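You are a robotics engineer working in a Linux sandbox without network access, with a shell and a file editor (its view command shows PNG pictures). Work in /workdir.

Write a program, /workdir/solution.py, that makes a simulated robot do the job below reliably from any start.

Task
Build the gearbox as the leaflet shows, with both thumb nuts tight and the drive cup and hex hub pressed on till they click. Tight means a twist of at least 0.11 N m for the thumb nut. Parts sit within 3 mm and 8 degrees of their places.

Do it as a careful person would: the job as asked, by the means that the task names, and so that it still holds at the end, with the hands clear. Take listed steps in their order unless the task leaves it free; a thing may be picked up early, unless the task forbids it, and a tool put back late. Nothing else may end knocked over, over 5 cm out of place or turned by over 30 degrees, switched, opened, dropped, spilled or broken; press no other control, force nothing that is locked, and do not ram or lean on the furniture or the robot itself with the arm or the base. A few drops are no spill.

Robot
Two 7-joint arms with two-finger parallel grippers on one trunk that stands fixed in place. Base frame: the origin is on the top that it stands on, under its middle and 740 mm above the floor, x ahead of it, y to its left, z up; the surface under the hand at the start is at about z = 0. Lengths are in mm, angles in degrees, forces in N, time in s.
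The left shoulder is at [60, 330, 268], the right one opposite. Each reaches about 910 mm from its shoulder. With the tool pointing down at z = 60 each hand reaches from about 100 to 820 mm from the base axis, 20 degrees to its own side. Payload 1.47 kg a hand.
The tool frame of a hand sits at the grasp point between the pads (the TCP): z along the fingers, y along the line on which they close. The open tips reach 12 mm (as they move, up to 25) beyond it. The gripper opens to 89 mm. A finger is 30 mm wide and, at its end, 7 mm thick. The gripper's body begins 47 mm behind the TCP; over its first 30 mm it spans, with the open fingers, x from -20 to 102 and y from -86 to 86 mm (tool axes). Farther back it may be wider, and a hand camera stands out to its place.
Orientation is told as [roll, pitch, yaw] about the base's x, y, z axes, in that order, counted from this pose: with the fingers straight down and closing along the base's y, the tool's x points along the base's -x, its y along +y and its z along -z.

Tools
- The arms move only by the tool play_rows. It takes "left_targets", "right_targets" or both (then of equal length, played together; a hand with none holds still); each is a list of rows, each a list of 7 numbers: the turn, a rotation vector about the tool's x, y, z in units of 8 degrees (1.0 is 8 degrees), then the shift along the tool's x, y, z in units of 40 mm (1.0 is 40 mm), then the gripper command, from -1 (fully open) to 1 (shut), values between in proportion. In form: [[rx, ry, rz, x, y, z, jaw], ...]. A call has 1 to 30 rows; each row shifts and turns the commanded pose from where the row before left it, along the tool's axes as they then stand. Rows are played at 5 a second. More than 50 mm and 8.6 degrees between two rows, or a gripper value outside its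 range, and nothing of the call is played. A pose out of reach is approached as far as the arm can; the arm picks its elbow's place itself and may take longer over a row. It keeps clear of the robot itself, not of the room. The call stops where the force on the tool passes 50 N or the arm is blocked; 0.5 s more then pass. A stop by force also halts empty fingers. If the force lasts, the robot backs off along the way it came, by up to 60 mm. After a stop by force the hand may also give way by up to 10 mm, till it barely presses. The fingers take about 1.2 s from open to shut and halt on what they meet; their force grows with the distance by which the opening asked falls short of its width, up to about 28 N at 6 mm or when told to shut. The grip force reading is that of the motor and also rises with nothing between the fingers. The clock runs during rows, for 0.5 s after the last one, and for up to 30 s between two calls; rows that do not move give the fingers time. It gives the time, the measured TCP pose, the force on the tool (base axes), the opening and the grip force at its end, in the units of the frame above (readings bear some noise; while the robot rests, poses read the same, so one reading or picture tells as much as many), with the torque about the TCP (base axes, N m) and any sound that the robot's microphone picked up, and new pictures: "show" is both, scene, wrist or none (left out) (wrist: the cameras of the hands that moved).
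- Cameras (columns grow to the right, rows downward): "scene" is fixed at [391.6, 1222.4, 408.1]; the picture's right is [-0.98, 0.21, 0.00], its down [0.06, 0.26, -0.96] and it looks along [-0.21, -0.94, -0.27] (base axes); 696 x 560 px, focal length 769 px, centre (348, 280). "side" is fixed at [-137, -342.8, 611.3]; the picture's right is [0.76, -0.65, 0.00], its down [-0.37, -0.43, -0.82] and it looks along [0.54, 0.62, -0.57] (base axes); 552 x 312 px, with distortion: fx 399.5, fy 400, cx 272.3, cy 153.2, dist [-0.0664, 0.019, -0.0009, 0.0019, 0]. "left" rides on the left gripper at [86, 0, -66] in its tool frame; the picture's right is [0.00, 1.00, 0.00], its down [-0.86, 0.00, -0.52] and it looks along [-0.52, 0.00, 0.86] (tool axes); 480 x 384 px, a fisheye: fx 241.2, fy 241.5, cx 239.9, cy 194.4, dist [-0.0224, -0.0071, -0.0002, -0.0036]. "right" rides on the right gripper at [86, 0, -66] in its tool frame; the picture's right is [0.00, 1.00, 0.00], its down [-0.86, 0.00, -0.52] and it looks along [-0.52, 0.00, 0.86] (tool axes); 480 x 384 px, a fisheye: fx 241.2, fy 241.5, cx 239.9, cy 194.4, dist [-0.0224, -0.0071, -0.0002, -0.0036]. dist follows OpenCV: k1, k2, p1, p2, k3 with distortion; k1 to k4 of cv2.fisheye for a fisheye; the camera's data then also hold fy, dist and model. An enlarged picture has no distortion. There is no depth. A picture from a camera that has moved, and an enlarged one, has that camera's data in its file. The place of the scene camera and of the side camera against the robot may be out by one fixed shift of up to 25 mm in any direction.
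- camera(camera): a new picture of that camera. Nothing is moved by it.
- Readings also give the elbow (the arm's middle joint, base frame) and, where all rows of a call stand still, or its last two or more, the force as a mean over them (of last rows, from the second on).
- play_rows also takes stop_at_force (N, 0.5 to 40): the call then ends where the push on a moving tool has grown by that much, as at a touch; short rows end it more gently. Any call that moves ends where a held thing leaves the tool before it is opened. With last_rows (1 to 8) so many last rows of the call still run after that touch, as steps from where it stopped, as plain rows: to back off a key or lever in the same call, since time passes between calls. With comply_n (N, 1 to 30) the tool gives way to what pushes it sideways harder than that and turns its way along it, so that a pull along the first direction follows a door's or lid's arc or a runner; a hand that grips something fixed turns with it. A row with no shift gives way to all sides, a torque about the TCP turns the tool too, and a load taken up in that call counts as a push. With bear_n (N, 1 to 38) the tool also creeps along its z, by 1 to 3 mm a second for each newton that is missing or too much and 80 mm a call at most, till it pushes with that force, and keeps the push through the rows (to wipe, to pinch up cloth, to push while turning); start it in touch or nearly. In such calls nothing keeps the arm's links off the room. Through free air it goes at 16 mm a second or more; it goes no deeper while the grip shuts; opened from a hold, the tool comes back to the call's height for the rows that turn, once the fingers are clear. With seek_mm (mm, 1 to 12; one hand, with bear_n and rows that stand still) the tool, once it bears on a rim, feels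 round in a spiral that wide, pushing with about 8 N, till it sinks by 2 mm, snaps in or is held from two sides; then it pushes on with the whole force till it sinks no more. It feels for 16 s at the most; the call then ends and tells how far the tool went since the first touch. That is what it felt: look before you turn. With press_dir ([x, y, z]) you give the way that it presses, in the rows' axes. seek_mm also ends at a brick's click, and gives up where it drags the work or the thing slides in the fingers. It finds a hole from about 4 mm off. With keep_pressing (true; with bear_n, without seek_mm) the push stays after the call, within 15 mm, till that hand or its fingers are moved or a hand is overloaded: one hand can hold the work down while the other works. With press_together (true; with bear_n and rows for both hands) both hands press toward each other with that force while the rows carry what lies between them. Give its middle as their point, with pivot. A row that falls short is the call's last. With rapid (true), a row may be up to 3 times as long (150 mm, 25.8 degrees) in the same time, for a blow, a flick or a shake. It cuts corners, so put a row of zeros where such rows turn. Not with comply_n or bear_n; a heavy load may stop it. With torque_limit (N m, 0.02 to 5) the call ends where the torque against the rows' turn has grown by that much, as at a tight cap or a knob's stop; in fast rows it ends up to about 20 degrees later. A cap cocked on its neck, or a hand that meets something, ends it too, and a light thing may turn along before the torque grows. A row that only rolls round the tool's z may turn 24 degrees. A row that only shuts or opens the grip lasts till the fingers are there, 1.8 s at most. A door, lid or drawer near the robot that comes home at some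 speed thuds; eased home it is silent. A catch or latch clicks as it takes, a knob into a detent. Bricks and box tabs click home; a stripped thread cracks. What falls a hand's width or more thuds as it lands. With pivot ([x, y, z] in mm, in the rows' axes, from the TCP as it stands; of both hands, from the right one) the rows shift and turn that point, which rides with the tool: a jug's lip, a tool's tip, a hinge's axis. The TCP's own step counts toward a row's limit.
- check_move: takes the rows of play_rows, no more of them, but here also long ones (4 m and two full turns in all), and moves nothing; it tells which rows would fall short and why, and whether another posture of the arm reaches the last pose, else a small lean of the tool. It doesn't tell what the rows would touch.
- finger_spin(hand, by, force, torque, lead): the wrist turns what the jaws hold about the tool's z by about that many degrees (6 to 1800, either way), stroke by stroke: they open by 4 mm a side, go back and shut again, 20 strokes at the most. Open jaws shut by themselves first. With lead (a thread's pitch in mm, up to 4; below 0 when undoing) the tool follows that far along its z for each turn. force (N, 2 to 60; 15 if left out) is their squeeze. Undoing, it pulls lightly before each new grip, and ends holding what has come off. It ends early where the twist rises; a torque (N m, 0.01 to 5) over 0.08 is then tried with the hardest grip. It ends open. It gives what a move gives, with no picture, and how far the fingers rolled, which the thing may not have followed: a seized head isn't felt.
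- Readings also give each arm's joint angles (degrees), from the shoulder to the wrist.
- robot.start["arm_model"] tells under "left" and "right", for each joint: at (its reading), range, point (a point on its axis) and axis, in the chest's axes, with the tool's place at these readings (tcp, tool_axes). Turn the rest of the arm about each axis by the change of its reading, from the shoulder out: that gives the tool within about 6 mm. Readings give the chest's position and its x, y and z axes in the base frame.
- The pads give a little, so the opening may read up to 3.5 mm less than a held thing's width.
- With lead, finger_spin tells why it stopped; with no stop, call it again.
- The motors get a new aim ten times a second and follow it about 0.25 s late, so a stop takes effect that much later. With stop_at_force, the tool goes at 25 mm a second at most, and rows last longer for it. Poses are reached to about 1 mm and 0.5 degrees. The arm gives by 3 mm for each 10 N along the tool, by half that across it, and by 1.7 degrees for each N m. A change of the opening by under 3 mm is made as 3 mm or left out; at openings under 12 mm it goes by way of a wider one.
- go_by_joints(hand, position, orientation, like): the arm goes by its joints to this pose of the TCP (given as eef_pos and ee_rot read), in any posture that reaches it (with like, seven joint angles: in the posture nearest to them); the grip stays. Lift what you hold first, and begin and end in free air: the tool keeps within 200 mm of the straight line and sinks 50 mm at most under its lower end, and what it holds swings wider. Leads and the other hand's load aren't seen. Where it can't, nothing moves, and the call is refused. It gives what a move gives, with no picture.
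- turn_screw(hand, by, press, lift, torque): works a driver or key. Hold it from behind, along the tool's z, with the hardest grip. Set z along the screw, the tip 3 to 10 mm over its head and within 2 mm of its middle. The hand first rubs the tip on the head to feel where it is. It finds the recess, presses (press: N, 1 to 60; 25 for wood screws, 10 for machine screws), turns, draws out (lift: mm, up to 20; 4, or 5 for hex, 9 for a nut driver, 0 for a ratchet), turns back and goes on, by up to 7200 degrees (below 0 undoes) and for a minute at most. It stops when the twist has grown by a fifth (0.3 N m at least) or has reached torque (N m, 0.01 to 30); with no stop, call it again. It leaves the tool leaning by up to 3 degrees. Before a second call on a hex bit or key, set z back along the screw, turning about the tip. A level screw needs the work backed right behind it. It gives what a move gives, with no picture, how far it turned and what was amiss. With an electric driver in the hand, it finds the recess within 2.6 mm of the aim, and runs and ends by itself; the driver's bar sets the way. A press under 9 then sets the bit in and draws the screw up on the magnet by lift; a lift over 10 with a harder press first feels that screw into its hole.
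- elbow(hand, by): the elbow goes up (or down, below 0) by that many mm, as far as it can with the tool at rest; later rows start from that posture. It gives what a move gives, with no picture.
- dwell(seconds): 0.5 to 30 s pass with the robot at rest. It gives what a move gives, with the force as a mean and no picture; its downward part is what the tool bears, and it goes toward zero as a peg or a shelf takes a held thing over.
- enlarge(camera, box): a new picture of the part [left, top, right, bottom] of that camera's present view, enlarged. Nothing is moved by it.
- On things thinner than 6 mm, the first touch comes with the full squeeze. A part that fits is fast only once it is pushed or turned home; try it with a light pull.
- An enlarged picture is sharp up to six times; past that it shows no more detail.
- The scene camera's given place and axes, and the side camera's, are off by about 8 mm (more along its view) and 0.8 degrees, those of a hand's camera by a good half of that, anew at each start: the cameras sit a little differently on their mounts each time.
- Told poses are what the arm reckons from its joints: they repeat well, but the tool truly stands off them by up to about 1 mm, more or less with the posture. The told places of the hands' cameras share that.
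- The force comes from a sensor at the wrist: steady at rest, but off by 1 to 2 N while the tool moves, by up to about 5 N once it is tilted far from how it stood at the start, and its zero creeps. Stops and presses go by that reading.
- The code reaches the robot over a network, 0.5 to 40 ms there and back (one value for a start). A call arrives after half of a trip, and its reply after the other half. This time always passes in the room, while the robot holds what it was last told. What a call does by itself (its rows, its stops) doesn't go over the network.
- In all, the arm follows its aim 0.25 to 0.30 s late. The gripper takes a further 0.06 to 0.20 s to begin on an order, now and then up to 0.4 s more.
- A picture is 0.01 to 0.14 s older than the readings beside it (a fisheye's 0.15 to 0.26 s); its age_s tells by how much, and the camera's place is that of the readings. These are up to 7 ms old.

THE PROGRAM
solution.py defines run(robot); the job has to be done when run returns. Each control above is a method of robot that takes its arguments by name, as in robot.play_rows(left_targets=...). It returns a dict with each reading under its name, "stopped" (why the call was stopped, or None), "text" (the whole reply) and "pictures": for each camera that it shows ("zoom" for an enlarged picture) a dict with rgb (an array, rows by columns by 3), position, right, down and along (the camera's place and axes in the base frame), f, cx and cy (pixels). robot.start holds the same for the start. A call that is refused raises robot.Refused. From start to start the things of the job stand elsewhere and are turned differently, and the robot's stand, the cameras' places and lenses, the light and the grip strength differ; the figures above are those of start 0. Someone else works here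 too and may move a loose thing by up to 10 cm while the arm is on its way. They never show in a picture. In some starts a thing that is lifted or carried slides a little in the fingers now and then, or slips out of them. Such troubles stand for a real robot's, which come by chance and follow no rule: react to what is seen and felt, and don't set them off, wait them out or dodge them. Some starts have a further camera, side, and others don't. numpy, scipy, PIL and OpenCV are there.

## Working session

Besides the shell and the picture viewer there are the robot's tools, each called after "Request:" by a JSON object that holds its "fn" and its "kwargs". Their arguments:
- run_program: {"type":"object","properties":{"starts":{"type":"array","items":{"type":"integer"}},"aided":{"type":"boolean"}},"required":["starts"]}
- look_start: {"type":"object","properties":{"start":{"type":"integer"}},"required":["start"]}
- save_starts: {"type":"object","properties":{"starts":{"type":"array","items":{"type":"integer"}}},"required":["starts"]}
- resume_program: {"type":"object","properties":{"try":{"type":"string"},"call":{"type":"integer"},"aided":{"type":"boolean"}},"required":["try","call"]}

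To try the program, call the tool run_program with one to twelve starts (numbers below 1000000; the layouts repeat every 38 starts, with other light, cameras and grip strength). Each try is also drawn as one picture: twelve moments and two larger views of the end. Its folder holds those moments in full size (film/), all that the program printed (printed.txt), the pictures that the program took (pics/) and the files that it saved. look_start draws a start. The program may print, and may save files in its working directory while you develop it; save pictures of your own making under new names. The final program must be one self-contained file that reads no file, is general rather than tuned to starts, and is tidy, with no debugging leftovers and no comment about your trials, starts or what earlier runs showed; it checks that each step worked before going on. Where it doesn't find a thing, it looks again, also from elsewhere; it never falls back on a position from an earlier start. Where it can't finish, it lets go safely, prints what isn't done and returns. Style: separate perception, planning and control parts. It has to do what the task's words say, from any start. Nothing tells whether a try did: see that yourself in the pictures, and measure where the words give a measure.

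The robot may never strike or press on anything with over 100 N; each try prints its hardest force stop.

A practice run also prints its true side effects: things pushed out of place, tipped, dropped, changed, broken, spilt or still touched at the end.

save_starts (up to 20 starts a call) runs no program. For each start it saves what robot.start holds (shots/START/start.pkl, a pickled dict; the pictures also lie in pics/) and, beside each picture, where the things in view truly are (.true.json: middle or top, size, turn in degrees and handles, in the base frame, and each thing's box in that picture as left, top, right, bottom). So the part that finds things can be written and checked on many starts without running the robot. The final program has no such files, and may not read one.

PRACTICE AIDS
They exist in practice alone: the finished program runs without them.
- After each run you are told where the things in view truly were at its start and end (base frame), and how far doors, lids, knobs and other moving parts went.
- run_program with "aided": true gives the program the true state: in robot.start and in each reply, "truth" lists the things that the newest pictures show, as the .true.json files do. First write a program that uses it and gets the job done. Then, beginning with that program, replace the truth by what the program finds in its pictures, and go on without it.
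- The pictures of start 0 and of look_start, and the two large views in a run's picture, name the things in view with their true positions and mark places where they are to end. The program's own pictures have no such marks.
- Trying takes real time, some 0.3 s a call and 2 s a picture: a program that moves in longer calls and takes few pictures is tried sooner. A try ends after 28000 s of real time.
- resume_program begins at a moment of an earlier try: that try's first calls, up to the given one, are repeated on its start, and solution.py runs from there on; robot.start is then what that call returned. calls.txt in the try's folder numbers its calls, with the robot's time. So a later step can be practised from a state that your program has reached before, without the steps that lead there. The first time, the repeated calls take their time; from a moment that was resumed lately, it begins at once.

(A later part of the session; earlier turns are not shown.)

```bash
cd /workdir && cat src/60_job.py
```

```text
# ======================================================================================
# The job
# ======================================================================================

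class Job:
    """Builds the gearbox step by step, and checks each step before it goes on."""

    def __init__(self, robot):
        self.bench = Bench()
        self.arms = {hand: Arm(robot, hand) for hand in HANDS}
        self.eyes = Eyes(robot, self.arms, self.bench)
        self.planner = Planner(self.arms, self.bench)
        self.lost_near = None
        self.steps = [("find the kit", self.survey), ("bring the base within both hands' reach", self.place_base)]
        for seat in SEATS:
            self.steps.append((f"fit the {seat.name}", partial(self.install, seat)))
            if seat in NUTS:
                self.steps.append((f"tighten the {seat.name}", partial(self.tighten, seat)))
            if seat in CAPS:
                self.steps.append((f"press the {seat.name} home", partial(self.press, seat)))

    def run(self):
        while self.steps and self.attempt(*self.steps[0]):
            del self.steps[0]
        self.attempt("take the hands away", self.withdraw)
        print("Not done: " + "; ".join(name for name, _ in self.steps) if self.steps else "The gearbox is built.")

    def attempt(self, name, step):
        """Tries a step till it has worked. A part that was moved or slipped counts less against it."""
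        patience = 12
        while patience > 0:
            try:
                self.free_hands()
                if step():
                    return True
                patience -= 1
            except Failed as failure:
                print(f"{name}: {failure}")
                self.lost_near = getattr(failure, "near", None)
                patience -= 1 if isinstance(failure, Lost) else 3
        return False

    # ---- getting about ----

    def go(self, hand, posture, alone=True):
        if alone:
            self.park(other_hand(hand))
        if not is_near(self.arms[hand].tool, posture.tool, 1.5, 1):
            route = self.planner.route(hand, posture)
            if not route:
                self.planner.shun(hand, posture)
                raise Failed(f"there is no free route for the {hand} arm")
            self.arms[hand].follow(route)

    def park(self, hand):
        self.go(hand, self.planner.parking(hand), alone=False)

    def free_hands(self):
        """Lets go of whatever a step that went wrong has left in the hands, and lifts them."""
        for arm in sorted(self.arms.values(), key=lambda arm: -arm.tool[2, 3]):
            if arm.load:
                self.set_down(arm)
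            elif arm.working:
                arm.set_fingers(max(arm.opening, min(arm.width + 7, OPEN), 16))
                arm.working = False
                arm.rise(LIFT)

    def withdraw(self):
        for hand in HANDS:
            self.park(hand)
        return True

    # ---- finding things ----

    def survey(self):
        for arm in sorted(self.arms.values(), key=lambda arm: abs(arm.tool[1, 3])):
            if not self.bench.base:
                arm.rise(max(0, 370 - arm.tool[2, 3]))
                self.go(arm.hand, self.planner.overview(arm.hand), alone=False)
        for hand in HANDS:
            if not self.bench.base:
                self.eyes.find_leaflets(hand)
        for hand in HANDS:
            self.eyes.search(hand, [BASE])
        self.find(BASE)
        for hand in sorted(HANDS, key=lambda hand: -self.planner.base_distance(hand)):
            if self.planner.base_distance(hand) < 620:
                self.calibrate(hand)
        if not self.eyes.corrections:
            raise Failed("neither camera gets near the base")
        for hand in sorted(self.eyes.corrections, key=self.planner.base_distance):
            if any(map(self.bench.missing, KINDS)):
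                self.go(hand, self.planner.overview(hand))
                self.eyes.find_leaflets(hand)
                self.eyes.search(hand, KINDS)
        self.bench.note_span()
        self.look_round(KINDS, 6)
        return True

    def calibrate(self, hand):
        """Works out how the hand's camera sits on its mount, from three views of the base."""
        sightings, eyes = [], []
        for reach in (270, 185, 225, 250, 205):
            _, posture = self.planner.lookout([hand], self.bench.heart(self.bench.base), reach, eyes)
            if posture and len(sightings) < 3:
                self.go(hand, posture)
                eyes.append(self.arms[hand].eye)
                sightings += filter(None, [self.eyes.sight_base(hand)])
        if len(sightings) >= 2:
            self.eyes.calibrate(hand, sightings)
            self.planner.hands = list(self.eyes.corrections)
        elif len(eyes) >= 3:
            self.bench.things.remove(self.bench.base)
            raise Failed("the base is not where it was seen")

    def find(self, kind):
        """Makes sure that the place of a part of this kind is known."""
        self.look_round([kind], 14)
        if not self.bench.all(kind):
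            raise Failed(f"the {kind.name} is nowhere to be seen")

    def look_round(self, kinds, most):
        """Looks for what is missing of these kinds from one place after another."""
        hands = [arm.hand for arm in self.arms.values() if arm.load] or self.planner.hands
        eyes = []
        for count, (target, reach) in enumerate(self.planner.search_targets(self.lost_near)[:most]):
            if not any(map(self.bench.missing, kinds)):
                break
            hand, posture = self.planner.lookout(hands, target, reach, eyes)
            if posture:
                self.go(hand, posture)
                eyes.append(self.arms[hand].eye)
                self.eyes.search(hand, kinds, askew=count > 0 and len(kinds) == 1)
                if self.bench.span:
                    self.bench.note_span()

    # ---- carrying parts ----

    def take(self, kind, choose):
        """Takes a part of this kind in the way that choose picks, after a close look; gives the arm."""
        self.find(kind)
        things, seen_by = self.bench.all(kind), None
        for _ in range(5):
            transfer = choose(things)
            if not transfer:
                self.free(things[0])
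                raise Lost(f"the {kind.name} was hemmed in", self.bench.heart(things[0]))
            arm, things = self.arms[transfer.take.hand], [transfer.thing]
            if arm is seen_by and is_near(arm.tool, transfer.take.above.tool, 25, 20):
                break
            arm.set_fingers(transfer.take.opening)
            self.go(arm.hand, transfer.take.above)
            self.examine(arm.hand, transfer.thing)
            seen_by = arm
        else:
            raise Failed(f"the {kind.name} looks different each time")
        self.close_on(transfer.take, transfer.hold.width, f"the {kind.name}")
        hold = replace(transfer.hold, tool=transfer.hold.tool @ inverse(transfer.take.at.tool) @ arm.tool)
        arm.load, arm.working = Load(kind, self.bench.model(kind), hold), False
        self.bench.things.remove(transfer.thing)
        arm.rise(LIFT)
        return arm

    def examine(self, hand, thing):
        for rack in self.bench.near(thing, (BEARING_RACK, GEAR_RACK)):
            self.eyes.check_rack(hand, rack)
        self.eyes.check(hand, thing)

    def free(self, thing):
        """Has another look at a part that the fingers cannot get round, and then makes room round it."""
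        before = thing.pose
        hand, posture = self.planner.lookout(self.planner.hands, self.bench.heart(thing), 200,
                                             [arm.eye for arm in self.arms.values()])
        if posture:
            self.go(hand, posture)
            self.examine(hand, thing)
        if distance(before[:3, 3], thing.pose[:3, 3]) > 3:
            return
        if not any(map(self.shove, [thing] + self.bench.near(thing, (COVER, BASE)))):
            raise Failed(f"neither hand can get at the {thing.kind.name}")

    def shove(self, thing):
        """Slides a thing away from its neighbours with the shut fingers, and tells whether there was a way."""
        stop, push = self.planner.shove(thing)
        if stop:
            arm = self.arms[stop.hand]
            arm.set_fingers(0)
            self.go(arm.hand, stop.above)
            arm.working = True
            if not arm.move(stop.above.tool, stop.at.tool, step=5, stop_at_force=5):
                arm.move(push @ stop.at.tool, step=5, stop_at_force=6)
                thing.pose = arm.tool @ inverse(stop.at.tool) @ pose(-6 * unit(push[:3, 3])) @ thing.pose
            back = pose(-5 * unit(push[:3, 3])) @ arm.aim
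            arm.move(back, shift(z=LIFT) @ back, step=20, settle=True)
            arm.working = False
            self.eyes.check(arm.hand, thing)
        return bool(stop)

    def close_on(self, stop, width, what):
        """Comes down to a stop and shuts the fingers on something of this width."""
        arm = self.arms[stop.hand]
        arm.set_fingers(stop.opening)
        arm.working = True
        arm.move(stop.above.tool, stop.at.tool, step=5, stop_at_force=5)
        if not is_near(arm.tool, stop.at.tool, 2.5, 2):
            self.planner.shun(stop.hand, stop.at)
            raise Failed(f"the fingers met something on the way to {what}")
        arm.set_fingers(0)
        if not arm.grips(width):
            self.planner.shun(stop.hand, stop.at)
            raise Failed(f"the fingers shut to {arm.width} mm on {what}")

    def check_load(self, arm):
        """Measures how the part lies in the fingers."""
        seen = self.eyes.check_load(arm.hand)
        if seen is None:
            raise Failed(f"the {arm.load.kind.name} does not show in the fingers")
        arm.load.hold = replace(arm.load.hold, tool=inverse(seen) @ arm.tool)

    def let_go(self, arm, opening):
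        arm.load, arm.working = None, True
        arm.set_fingers(opening)
        arm.rise(LIFT)
        arm.working = False

    def set_down(self, arm, goals=NO_POSES):
        """Sets the part in the hand down, on its way to these poses."""
        load = arm.load
        stop = self.planner.way_down(arm.hand, load, goals)
        self.go(arm.hand, stop.above)
        arm.move(stop.above.tool, shift(z=8) @ stop.at.tool, step=5, stop_at_force=4)
        arm.move(shift(z=-2) @ stop.at.tool, step=2, stop_at_force=3)
        self.bench.things.append(Thing(load.kind, arm.tool @ inverse(load.hold.tool)))
        self.let_go(arm, stop.opening)

    def place_base(self):
        """Moves the base if the hands cannot both work on the thumb nuts where it stands."""
        self.find(BASE)
        if not self.planner.can_tighten(self.bench.base.pose):
            places = self.planner.better_places()
            arm = self.take(BASE, partial(self.planner.way_to, places))
            self.set_down(arm, places)
            self.eyes.check(arm.hand, self.bench.base)
            for hand in (arm.hand, other_hand(arm.hand)):
                self.calibrate(hand)
            return False
        for hand in set(HANDS) - set(self.eyes.corrections):
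            self.calibrate(hand)
        return len(self.eyes.corrections) == len(HANDS)

    # ---- fitting parts ----

    def install(self, seat):
        """Brings a part to its seat; where one grip will not do, sets it down on the way."""
        self.find(BASE)
        if seat in self.bench.built:
            return self.inspect(seat)
        self.find(seat.kind)
        if self.bench.adopt(seat):
            return self.inspect(seat)
        arm = self.take(seat.kind, partial(self.planner.way_to, self.planner.seat_goals(seat)))
        for _ in range(3):
            stop = self.line_up(arm, seat)
            if not stop:
                break
            if self.lower(arm, seat, stop):
                self.bench.build(seat, seat.home)
                self.let_go(arm, stop.opening)
                return self.inspect(seat, arm.hand)
            print(f"the {seat.name} did not go in")
            arm.move(stop.above.tool, step=20, settle=True)
        self.set_down(arm, self.planner.seat_goals(seat))
        return False

    def line_up(self, arm, seat):
        """Measures the part and its seat from close above; gives the stop, or None if there is none."""
        def plan():
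            return self.planner.nearest(self.planner.leaves(arm.hand, arm.load.hold, self.planner.seat_goals(seat)))

        stop = plan()
        for _ in range(4):
            if not stop:
                break
            self.go(arm.hand, self.planner.vantage(stop, 70 * (seat is LID)))
            self.check_load(arm)
            try:
                self.eyes.check(arm.hand, self.bench.base)
            except Lost as lost:
                self.lost_near = lost.near
                self.find(BASE)
                stop = plan()
                continue
            earlier, stop = stop, plan()
            if stop and is_near(earlier.above.tool, stop.above.tool, 20, 16):
                return stop
        return None

    def lower(self, arm, seat, stop):
        """Lowers the part into its seat, and tells whether it went in far enough."""
        def tool_at(height):
            return shift(z=height - seat.enough - 1) @ stop.at.tool

        def is_in():
            return arm.tool[2, 3] < tool_at(seat.enough)[2, 3]

        if not is_near(arm.tool, stop.above.tool, 20, 16):
            arm.move(stop.above.tool, step=20)
        arm.move(stop.above.tool, tool_at(seat.meet + 3), step=5, stop_at_force=seat.force)
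        for harder in (1, 1.5, 2):
            arm.move(tool_at(seat.lowest), step=2, stop_at_force=harder * seat.force)
            if is_in():
                return True
        return False

    def inspect(self, seat, hand=None):
        """Looks whether the part stands in its seat, if need be from other sides."""
        eyes = []
        for _ in range(3):
            if not hand:
                place = apply(self.bench.base.pose, seat.pose()[:3, 3])
                hand, posture = self.planner.lookout(HANDS, place, 190, eyes)
                if not posture:
                    break
                self.go(hand, posture)
            self.eyes.check(hand, self.bench.base)
            height = self.eyes.seated_height(hand, seat)
            if height is not None and height < seat.highest:
                if seat in NUTS + CAPS:
                    self.bench.build(seat, height)
                return True
            eyes.append(self.arms[hand].eye)
            hand = None
        self.bench.build(seat, None)
        raise Lost(f"the {seat.name} does not stand in its place", self.bench.heart(self.bench.base))

    # ---- the thumb nuts ----

    def tighten(self, seat):
        """One hand holds the gearbox by its other end while the other turns the nut down."""
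        self.find(BASE)
        if seat not in self.bench.built:
            return self.install(seat) and False
        plan = self.planner.tightening(seat, self.bench.base.pose, self.bench.built)
        if not plan:
            return self.place_base() and False
        holder, spinner = self.arms[plan.holder.hand], self.arms[plan.spinner.hand]
        before = self.bench.base.pose
        holder.set_fingers(plan.holder.opening)
        self.go(holder.hand, plan.holder.above)
        self.eyes.check(holder.hand, self.bench.base)
        if not is_near(before, self.bench.base.pose, 4, 3):
            return False
        self.close_on(carried(plan.holder, before, self.bench.base.pose), plan.width, "the gearbox")
        spinner.set_fingers(NUT_OPENING)
        self.go(spinner.hand, plan.spinner.above, alone=False)
        self.eyes.check(spinner.hand, self.bench.base)
        start = plan.spinner.at.tool.copy()
        start[:2, 3] = apply(self.bench.base.pose, (seat.x, 0, NUT_GRIP_HEIGHT))[:2]
        stop = replace(plan.spinner, at=Posture(start, plan.spinner.at.joints),
                       above=Posture(shift(z=LIFT) @ start, plan.spinner.above.joints))
        self.run_down(stop, plan.arc)
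        self.bench.build(seat, NUT_SEATED)
        self.let_go(spinner, NUT_OPENING)
        self.park(spinner.hand)
        self.let_go(holder, plan.holder.opening)
        return self.inspect(seat, holder.hand) and self.bench.built[seat] < NUT_SEATED + 1.5

    def run_down(self, stop, arc):
        """Turns a nut stroke by stroke, slowly once it bears, till it resists with enough twist."""
        arm = self.arms[stop.hand]
        zero = arm.twist
        self.close_on(stop, NUT.sections[0].width, "the thumb nut")
        turned, twists = 0.0, []
        while turned < 3600:
            first = arm.joints[6]
            while (left := arc - abs(arm.joints[6] - first)) > 10:
                if twists:
                    arm.roll(10, 4, NUT_PITCH)
                elif not arm.roll(left, 23.9, NUT_PITCH, torque_limit=0.1):
                    break
                arm.rest()
                twists = twists + [arm.twist - zero] if arm.twist - zero > 0.035 else []
                slipping = len(twists) > 5 and max(twists[-4:]) <= max(twists[:-4])
                if twists and (twists[-1] >= 1.35 * NUT_TWIST or slipping and min(twists[-3:]) >= 1.1 * NUT_TWIST):
                    return
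                if slipping:
                    raise Failed(f"the fingers slip on the nut at {twists[-1]:.2f} N m")
            stroke = abs(arm.joints[6] - first)
            turned += stroke
            arm.set_fingers(NUT_OPENING)
            arm.aim = arm.tool
            arm.move(shift(z=1) @ stop.at.tool @ turn("z", stroke))
            arm.roll(-stroke, 23.9)
            arm.aim = arm.tool
            arm.move(stop.at.tool)
            arm.set_fingers(0)
            if not arm.grips(NUT.sections[0].width):
                raise Failed(f"the fingers shut to {arm.width} mm on the thumb nut")
        raise Failed("the nut turns on and on")

    # ---- the drive cup and the hex hub ----

    def press(self, seat):
        """Presses a cap down its shaft with the shut fingertips, till it clicks."""
        self.find(BASE)
        if seat not in self.bench.built:
            return self.install(seat) and False
        stop = self.planner.pressing(seat)
        arm = self.arms[stop.hand]
        arm.set_fingers(0)
        self.go(arm.hand, stop.above)
        self.eyes.check(arm.hand, self.bench.base)
        stop = self.planner.pressing(seat)
        if stop.hand != arm.hand or not is_near(arm.tool, stop.above.tool, 20, 16):
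            return False
        snaps, arm.working = arm.snaps, True
        if not arm.move(stop.above.tool, shift(z=15) @ stop.at.tool, step=5, stop_at_force=4):
            arm.move(shift(z=-1) @ stop.at.tool, step=2, stop_at_force=4)
        for force in (15, 25, 35):
            if arm.snaps == snaps:
                arm.bear(force)
        foot = arm.tool[2, 3] - tip_reach(0) - seat.kind.shape.hull[:, 2].max()
        arm.let_up()
        arm.working = False
        arm.set_fingers(40)
        self.bench.build(seat, max(foot, CAP_PRESSED))
        return self.inspect(seat, arm.hand) and abs(foot - CAP_PRESSED) < (2.2 if arm.snaps > snaps else 1.3)


def carried(stop, before, now):
    """The stop, moved along with a thing that has gone from one pose to another."""
    motion = now @ inverse(before)
    return replace(stop, at=Posture(motion @ stop.at.tool, stop.at.joints),
                   above=Posture(motion @ stop.above.tool, stop.above.joints))


def run(robot):
    Job(robot).run()
```

```bash
cd /workdir && cat src/50_arm.py src/00_head.py tools/dev_tail.py
```

```text
# ======================================================================================
# Control: the moves of one arm
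# ======================================================================================

STILL = np.zeros(6)


@dataclass(eq=False)
class Load:
    """The part in a hand."""
    kind: Kind
    model: Kind
    hold: Hold


class Arm:
    """One arm with its last readings. Its aim is the pose that it was last told to take."""

    def __init__(self, robot, hand):
        self.robot, self.hand = robot, hand
        self.kinematics = Kinematics(robot.start["arm_model"][hand], np.array(robot.start["chest position"]))
        self.load, self.working, self.snaps = None, False, 0
        self.read(robot.start)
        self.aim, self.opening = self.tool, self.width
        self.lens = View(robot.camera(camera=hand)["pictures"][hand])
        self.mount = inverse(self.tool) @ self.lens.told

    def read(self, reply):
        self.tool = tool_pose(reply[f"{self.hand}_eef_pos"], reply[f"{self.hand}_ee_rot"])
        self.joints = np.array(reply[f"{self.hand}_joint angles"], float)
        self.width = reply[f"{self.hand}_grip_width"]
        self.twist = reply[f"{self.hand}_ft_torque"][2]
        self.snaps += bool(re.search(r"heard:.*(snap|click)", reply["text"]))

    # ---- its shape ----

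    @property
    def eye(self):
        return (self.tool @ self.mount)[:3, 3]

    def balls(self):
        """The hand with its load, in the tool's frame."""
        balls = hand_balls(round(self.width))
        if not self.load:
            return balls
        hull = self.load.model.plain.hull
        points = apply(inverse(self.load.hold.tool), hull[::len(hull) // 90 + 1])
        return balls + Balls(points, np.ones(len(points)), np.full(len(points), 2.0))

    def body(self):
        return self.kinematics.body(self.joints, self.tool, self.width)

    def shapes(self):
        """The fingers and the load, as shapes with their poses."""
        load = [(self.load.model.plain, self.tool @ inverse(self.load.hold.tool))] if self.load else []
        return fingers(self.tool, self.width) + load

    # ---- calls ----

    def call(self, control, **arguments):
        """Makes one call, and tells whether the force or twist asked for ended it."""
        try:
            reply = control(**arguments)
        except self.robot.Refused as refusal:
            raise Failed(f"a move of the {self.hand} arm was refused: {refusal}") from None
        self.read(reply)
        stopped = reply["stopped"] or ""
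        if self.load and ("left the tool" in stopped or not self.grips(self.load.hold.width)):
            lost, self.load = Lost(f"the {self.load.kind.name} left the fingers", self.tool[:3, 3] * (1, 1, 0)), None
            self.rest()
            self.aim = self.tool
            raise lost
        if stopped:
            self.aim = self.tool
        if stopped and "asked" not in stopped:
            raise Failed(stopped)
        return bool(stopped)

    def play(self, steps, **options):
        """Plays steps, each a shift and a rotation vector; tells whether a touch ended them."""
        jaw = float(np.clip(1 - 2 * self.opening / OPEN, -1, 1))
        for first in range(0, len(steps), 30):
            some = steps[first:first + 30]
            rows = [[*(step[3:] / 8).tolist(), *(step[:3] / 40).tolist(), jaw] for step in some]
            if self.call(self.robot.play_rows, **{f"{self.hand}_targets": rows}, **options):
                return True
            self.aim = reduce(np.matmul, map(nudge, some), self.aim)
        return False

    def rest(self):
        self.call(self.robot.dwell, seconds=0.5)

    def grips(self, width):
        return width - 4.5 < self.width < width + 2.5

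    def set_fingers(self, opening):
        """Opens the fingers to this width; at 0 they shut on what is between them."""
        if abs(opening - self.opening) > 1:
            self.opening = opening
            self.play([STILL])

    # ---- moves ----

    def move(self, *tools, step=40.0, settle=False, **options):
        """Goes straight from each of these poses to the next; tells whether a touch ended it."""
        steps = [each for start, goal in itertools.pairwise((self.aim, *tools)) for each in steps_to(start, goal, step)]
        touched = self.play(steps + [STILL] * 2 * settle, **options)
        if not touched and not is_near(self.tool, self.aim, 5, 3):
            self.aim = self.tool
            raise Failed(f"the {self.hand} arm fell short")
        return touched

    def follow(self, route):
        """Goes through these postures, and comes to rest at the last."""
        for posture in route:
            if is_near(self.tool, posture.tool, 100, 20) and np.abs(posture.joints - self.joints).max() < 25:
                self.move(posture.tool, step=25)
            else:
                self.swing(posture)
        self.rest()

    def swing(self, posture):
        legs = int(np.abs(posture.joints - self.joints)[:4].max() / 80) + 1
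        joints = np.linspace(self.joints, posture.joints, legs + 1)[1:]
        for like, tool in zip(joints, [*self.kinematics.forward(joints)[0][:-1], posture.tool]):
            self.call(self.robot.go_by_joints, hand=self.hand, position=tool[:3, 3].tolist(),
                      orientation=orientation_of(tool).tolist(), like=like.tolist())
            self.aim = tool

    def rise(self, height):
        self.move(shift(z=height) @ self.aim, step=20, settle=True)

    def roll(self, angle, step, lead=0.0, **options):
        """Turns the tool about its own axis, following a thread of this lead."""
        count = int(abs(angle) / step) + 1
        return self.play([np.array([0, 0, lead / 360, 0, 0, 1]) * angle / count] * count, **options)

    def bear(self, force):
        """Pushes along the tool with this force for a moment."""
        self.play([STILL] * 8, bear_n=force)

    def let_up(self):
        """Rises out of a push, after which the aim may lie deeper than the tool got."""
        self.play([np.array([0, 0, -12.0, 0, 0, 0])] * 5 + [STILL] * 2)
        self.aim = self.tool


def steps_to(start, goal, step):
    """Equal steps along the straight way between two poses."""
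    motion = six_of(inverse(start) @ goal)
    count = int(max(np.linalg.norm(motion[:3]) / step, np.linalg.norm(motion[3:]) / 7)) + 1
    poses = [nudge(motion * k / count) for k in range(count + 1)]
    return [six_of(inverse(a) @ b) for a, b in itertools.pairwise(poses)]


def is_near(a, b, length, angle):
    apart = six_of(inverse(a) @ b)
    return np.linalg.norm(apart[:3]) < length and np.linalg.norm(apart[3:]) < angle


"""Assembles the gearbox of the leaflet with a two-armed robot.

The file has five parts: geometry, the kit's shapes, perception, planning and control, and
ends with the job itself. Lengths are in mm, angles in degrees, forces in N.
"""
import itertools
import re
from dataclasses import dataclass, field, replace
from functools import cache, cached_property, partial, reduce

import cv2
import numpy as np
from scipy import ndimage
from scipy.optimize import least_squares
from scipy.spatial.distance import cdist
from scipy.spatial.transform import Rotation

HANDS = ("left", "right")
UP = np.array([0.0, 0.0, 1.0])


class Failed(Exception):
    """A step did not work; the message tells what was seen or felt."""


class Lost(Failed):
    """A part is not where it was: it was moved, or it left the fingers."""

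    def __init__(self, message, near):
        super().__init__(message)
        self.near = near


# ======================================================================================
# Geometry: poses are 4 x 4 matrices
# ======================================================================================

def pose(position=(0, 0, 0), rotation=None):
    matrix = np.eye(4)
    matrix[:3, 3] = position
    if rotation is not None:
        matrix[:3, :3] = rotation
    return matrix


def shift(x=0.0, y=0.0, z=0.0):
    return pose((x, y, z))


def turn(axes, angles):
    return pose(rotation=Rotation.from_euler(axes, angles, degrees=True).as_matrix())


def nudge(six):
    """The pose given by a shift and a rotation vector."""
    return pose(six[:3], Rotation.from_rotvec(six[3:], degrees=True).as_matrix())


def six_of(matrix):
    return np.r_[matrix[:3, 3], Rotation.from_matrix(matrix[:3, :3]).as_rotvec(degrees=True)]


def inverse(matrix):
    rotation = matrix[:3, :3].T
    return pose(-rotation @ matrix[:3, 3], rotation)


def apply(matrix, points):
    return np.asarray(points, float) @ matrix[:3, :3].T + matrix[:3, 3]


def unit(vectors):
    vectors = np.asarray(vectors, float)
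    return vectors / np.maximum(np.linalg.norm(vectors, axis=-1, keepdims=True), 1e-12)


def distance(a, b):
    return float(np.linalg.norm(np.subtract(a, b)))


def wrap(angle, period=360.0):
    return (angle + period / 2) % period - period / 2


def heading(vector):
    return float(np.degrees(np.arctan2(vector[1], vector[0])))


def angle_between(a, b):
    return float(np.degrees(np.arccos(np.clip(unit(a) @ unit(b), -1, 1))))


def tilt_of(matrix):
    return angle_between(matrix[:3, 2], UP)


def turn_onto(a, b):
    """The smallest rotation matrix that takes direction a to direction b."""
    axis = np.cross(a, b)
    if np.linalg.norm(axis) < 1e-9:
        axis = np.cross(a, (0.6, 0.8, 0.0))
    return Rotation.from_rotvec(unit(axis) * angle_between(a, b), degrees=True).as_matrix()


TOOL_DOWN = pose(rotation=np.diag([-1.0, 1.0, -1.0]))


def leaning(yaw, tilt=0.0):
    """The tool turned to this yaw and leaning; with a positive tilt its camera goes lower."""
    return turn("yz", (-tilt, yaw)) @ TOOL_DOWN


def tool_pose(position, orientation):
    """The tool's pose from a position and the roll, pitch and yaw that the robot tells."""
    return pose(position) @ turn("xyz", orientation) @ TOOL_DOWN


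def orientation_of(tool):
    return Rotation.from_matrix((tool @ TOOL_DOWN)[:3, :3]).as_euler("xyz", degrees=True)




# ---------------- development harness (not part of the final program) ----------------
import os, pickle, time, traceback
np.set_printoptions(suppress=True, precision=1, linewidth=200)
DEV = {"n": 0, "t0": time.time(), "k": 0}
def log(*a):
    DEV["f"].write(f"[{DEV['n']:4d} {time.time()-DEV['t0']:5.0f}s] " + " ".join(map(str, a)) + "\n"); DEV["f"].flush()
def ps(P):
    return f"{P[:3,3]} t{tilt_of(P):.1f} h{heading(P[:3,2 if tilt_of(P)>10 else 0]):.1f}"
class Spy:
    def __init__(s, robot): s.r = robot; s.Refused = robot.Refused; s.start = robot.start; s.truth = None
    def __getattr__(s, name):
        f = getattr(s.r, name)
        def g(**k):
            DEV["n"] += 1
            t = time.time()
            try: r = f(**k)
            except s.Refused as e:
                log("REFUSED", name, {a: b for a, b in k.items() if "targets" not in a}, e); raise
            if r.get("truth"): DEV["truth"] = r["truth"]
            if name in ("camera", "enlarge"):
                p = next(iter(r["pictures"].values())); DEV["pic"] = p
                return r
            h = k.get("hand") or ("left" if "left_targets" in k else "right" if "right_targets" in k else DEV.get("h", "left")); DEV["h"] = h
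            rows = k.get(h + "_targets", [])
            opt = {a: (round(b, 2) if isinstance(b, float) else b) for a, b in k.items() if "targets" not in a and a not in ("hand", "like", "position", "orientation", "seconds")}
            extra = re.findall(r"heard:[^\n]*|[^\n]*(?:short|reach)[^\n]*", r["text"])
            if name != "dwell" or DEV.get("turning"):
                log("   ", name[:5], h[0], len(rows) or "", opt or "", np.array(r[h + "_eef_pos"]), np.array(r[h + "_ee_rot"]), "w", r[h + "_grip_width"], "F", np.array(r[h + "_force"]), "Tz", r[h + "_ft_torque"][2], f"{time.time()-t:.0f}s", (r["stopped"] or "")[:90].replace("the force on the tool changed by as much as was asked", "FORCE"), extra or "")
            return r
        return g
def save(tag, view, items, blockers=()):
    os.makedirs("ov", exist_ok=True)
    DEV["k"] += 1
    im = np.clip(view.rgb * 1.2, 0, 255).astype(np.uint8)
    for shape, P in items:
        try:
            _, px, _ = drawn_edges(view, shape, inverse(view.pose) @ P, blockers, 2)
            for p in px: cv2.circle(im, tuple(int(round(x * 16)) for x in p), 10, (255, 0, 255), -1, cv2.LINE_AA, 4)
        except Exception as e: pass
    name = f"ov/{DEV['n']:04d}_{tag.replace(' ', '_')}"
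    cv2.imwrite(name + ".jpg", im[..., ::-1], [1, 88])
def keep(tag, **more):
    os.makedirs("pk", exist_ok=True)
    p = dict(DEV["pic"]); p["rgb"] = cv2.imencode(".png", np.asarray(p["rgb"], np.uint8))[1]
    J = DEV["job"]; B = J.bench
    pickle.dump(dict(pic=p, corr=J.eyes.corrections, things=[(t.kind.name, t.pose) for t in B.things], built={s.name: z for s, z in B.built.items()}, leaflets=B.leaflets, span=B.span,
                     arms={h: dict(tool=a.tool, joints=a.joints, width=a.width, load=a.load and (a.load.kind.name, a.load.hold.tool, a.load.hold.width)) for h, a in J.arms.items()}, truth=DEV.get("truth"), **more),
                open(f"pk/{DEV['n']:04d}_{tag.replace(' ', '_')}.pkl", "wb"))
def wrap_(cls, name, after=None, before=None):
    f = getattr(cls, name)
    def g(self, *a, **k):
        if before: before(self, *a, **k)
        t = time.process_time()
        r = f(self, *a, **k)
        DEV["cpu"] = time.process_time() - t
        if after: after(self, r, *a, **k)
        return r
    setattr(cls, name, g)
def a_close(s, v, hand, point, radius): DEV["view"] = v
def a_wide(s, v, hand): save("wide_" + hand, v, []); keep("wide", hand=hand)
def a_identify(s, thing, hand, kinds, point, askew):
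    fit = thing; kind = thing.kind; P = thing.pose
    log("identify", kind.name, hand[0], point[:2], f"{fit.score:.2f}", ps(P) if thing.score > SURE else "-", f"cpu {DEV['cpu']:.0f}")
    save(f"id_{kind.name}_{fit.score:.2f}", DEV["view"], [(s.bench.model(kind).shape, P)]); keep("id", hand=hand, kind=kind.name, point=point)
def b_measure(s, hand, thing): DEV["was"] = thing.pose.copy()
def a_measure(s, r, hand, thing):
    v, fit = r
    log("measure", thing.kind.name, hand[0], f"{fit.score:.2f}", ps(fit.pose), "moved", fit.pose[:3, 3] - DEV["was"][:3, 3])
    save(f"me_{thing.kind.name}_{fit.score:.2f}", v, [(s.bench.model(thing.kind).shape, fit.pose)], s.blockers(v, s.bench.heart(thing), 60, thing)); keep("me", hand=hand, kind=thing.kind.name, was=DEV["was"])
def a_load(s, P, hand):
    arm = s.arms[hand]; G = arm.tool @ inverse(arm.load.hold.tool); m = arm.load.model
    log("load", arm.load.kind.name, f"{DEV['fit'].score:.2f}", *([None] if P is None else ["raw/used", *[apply(inverse(arm.tool), apply(Q, m.shape.middle)) - apply(inverse(arm.tool), apply(G, m.shape.middle)) for Q in (DEV["fit"].pose, P)], round(angle_between(P[:3, 2], G[:3, 2]), 1)]))
    save(f"lo_{arm.load.kind.name}_{DEV['fit'].score:.2f}", DEV["view"], [(m.shape, DEV["fit"].pose)], fingers(arm.tool, arm.load.hold.width)); keep("lo", hand=hand)
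def a_seated(s, z, hand, seat):
    fit = best_of(DEV["fits"]); f = inverse(s.bench.base.pose) @ fit.pose
    log("seated", seat.name, z and round(z, 2), f"{fit.score:.2f}", f[:3, 3] - (seat.x, 0, 0), f"t{tilt_of(f):.1f}")
    save(f"se_{seat.kind.name}_{fit.score:.2f}", DEV["view"], [(seat.kind.shape, fit.pose)], [(s.bench.stack(without=seat), s.bench.base.pose)]); keep("se", hand=hand, seat=seat.name)
_recognise = recognise
def recognise(*a, **k):
    DEV["fit"] = _recognise(*a, **k); DEV.setdefault("fits", []).append(DEV["fit"]); return DEV["fit"]
_cc = camera_correction
def camera_correction(s):
    r = _cc(s); log("calibration", np.round(six_of(r[0]), 2).tolist(), ps(r[1]), f"miss {r[2]:.1f}"); return r
wrap_(Eyes, "close", a_close); wrap_(Eyes, "wide", a_wide); wrap_(Eyes, "identify", a_identify, lambda s, *a: DEV.__setitem__("fits", [])); wrap_(Eyes, "measure", a_measure, b_measure)
wrap_(Eyes, "check_load", a_load); wrap_(Eyes, "seated_height", a_seated, lambda s, *a: DEV.__setitem__("fits", []))
wrap_(Eyes, "find_leaflets", lambda s, r, h: log("leaflets", [l[:2, 3] for l in s.bench.leaflets]))
wrap_(Job, "attempt", lambda s, r, name, step: log("DONE" if r else "GIVEN UP", name), lambda s, name, step: log("STEP", name))
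wrap_(Job, "close_on", None, lambda s, stop, w, what: log("close_on", what, stop.hand, stop.at.tool[:3, 3], f"lean {leans_of(stop.at.tool[None])[0]:.0f} cost {stop.cost:.1f}"))
wrap_(Job, "lower", lambda s, r, arm, seat, stop: log("lower", seat.name, r, f"foot {(arm.tool @ inverse(arm.load.hold.tool))[2,3]:.1f}"))
def print(*a):
    log("PRINT", *a); DEV.setdefault("printed", []).append(" ".join(map(str, a)))
_run_down = Job.run_down
def run_down(s, stop, arc):
    if SKIP_NUTS:
        s.close_on(stop, NUT.sections[0].width, "the thumb nut"); s.arms[stop.hand].roll(20, 20); return
    DEV["turning"] = 1; _run_down(s, stop, arc); DEV["turning"] = 0
Job.run_down = run_down
def run(robot):
    import builtins
    DEV["f"] = open("log.txt", "w")
    try:
        J = DEV["job"] = Job.__new__(Job); J.__init__(Spy(robot))
        if SKIP_NUTS:
            t = Job.tighten
            J.steps = [(n, (lambda s=s: s() or True) if n.startswith("tighten") else s) for n, s in J.steps if SKIP_NUTS == 1 or not n.startswith("tighten")]
        if UNTIL: J.steps = J.steps[:UNTIL]
        J.run()
    except Exception:
        log(traceback.format_exc()); builtins.print(traceback.format_exc()[-300:])
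    P = DEV.get("printed", [])
    builtins.print(f"{time.time()-DEV['t0']:.0f}s {DEV['n']} calls; {len(P)-1} troubles;", *(p[:110] for p in P[-2:]))
```

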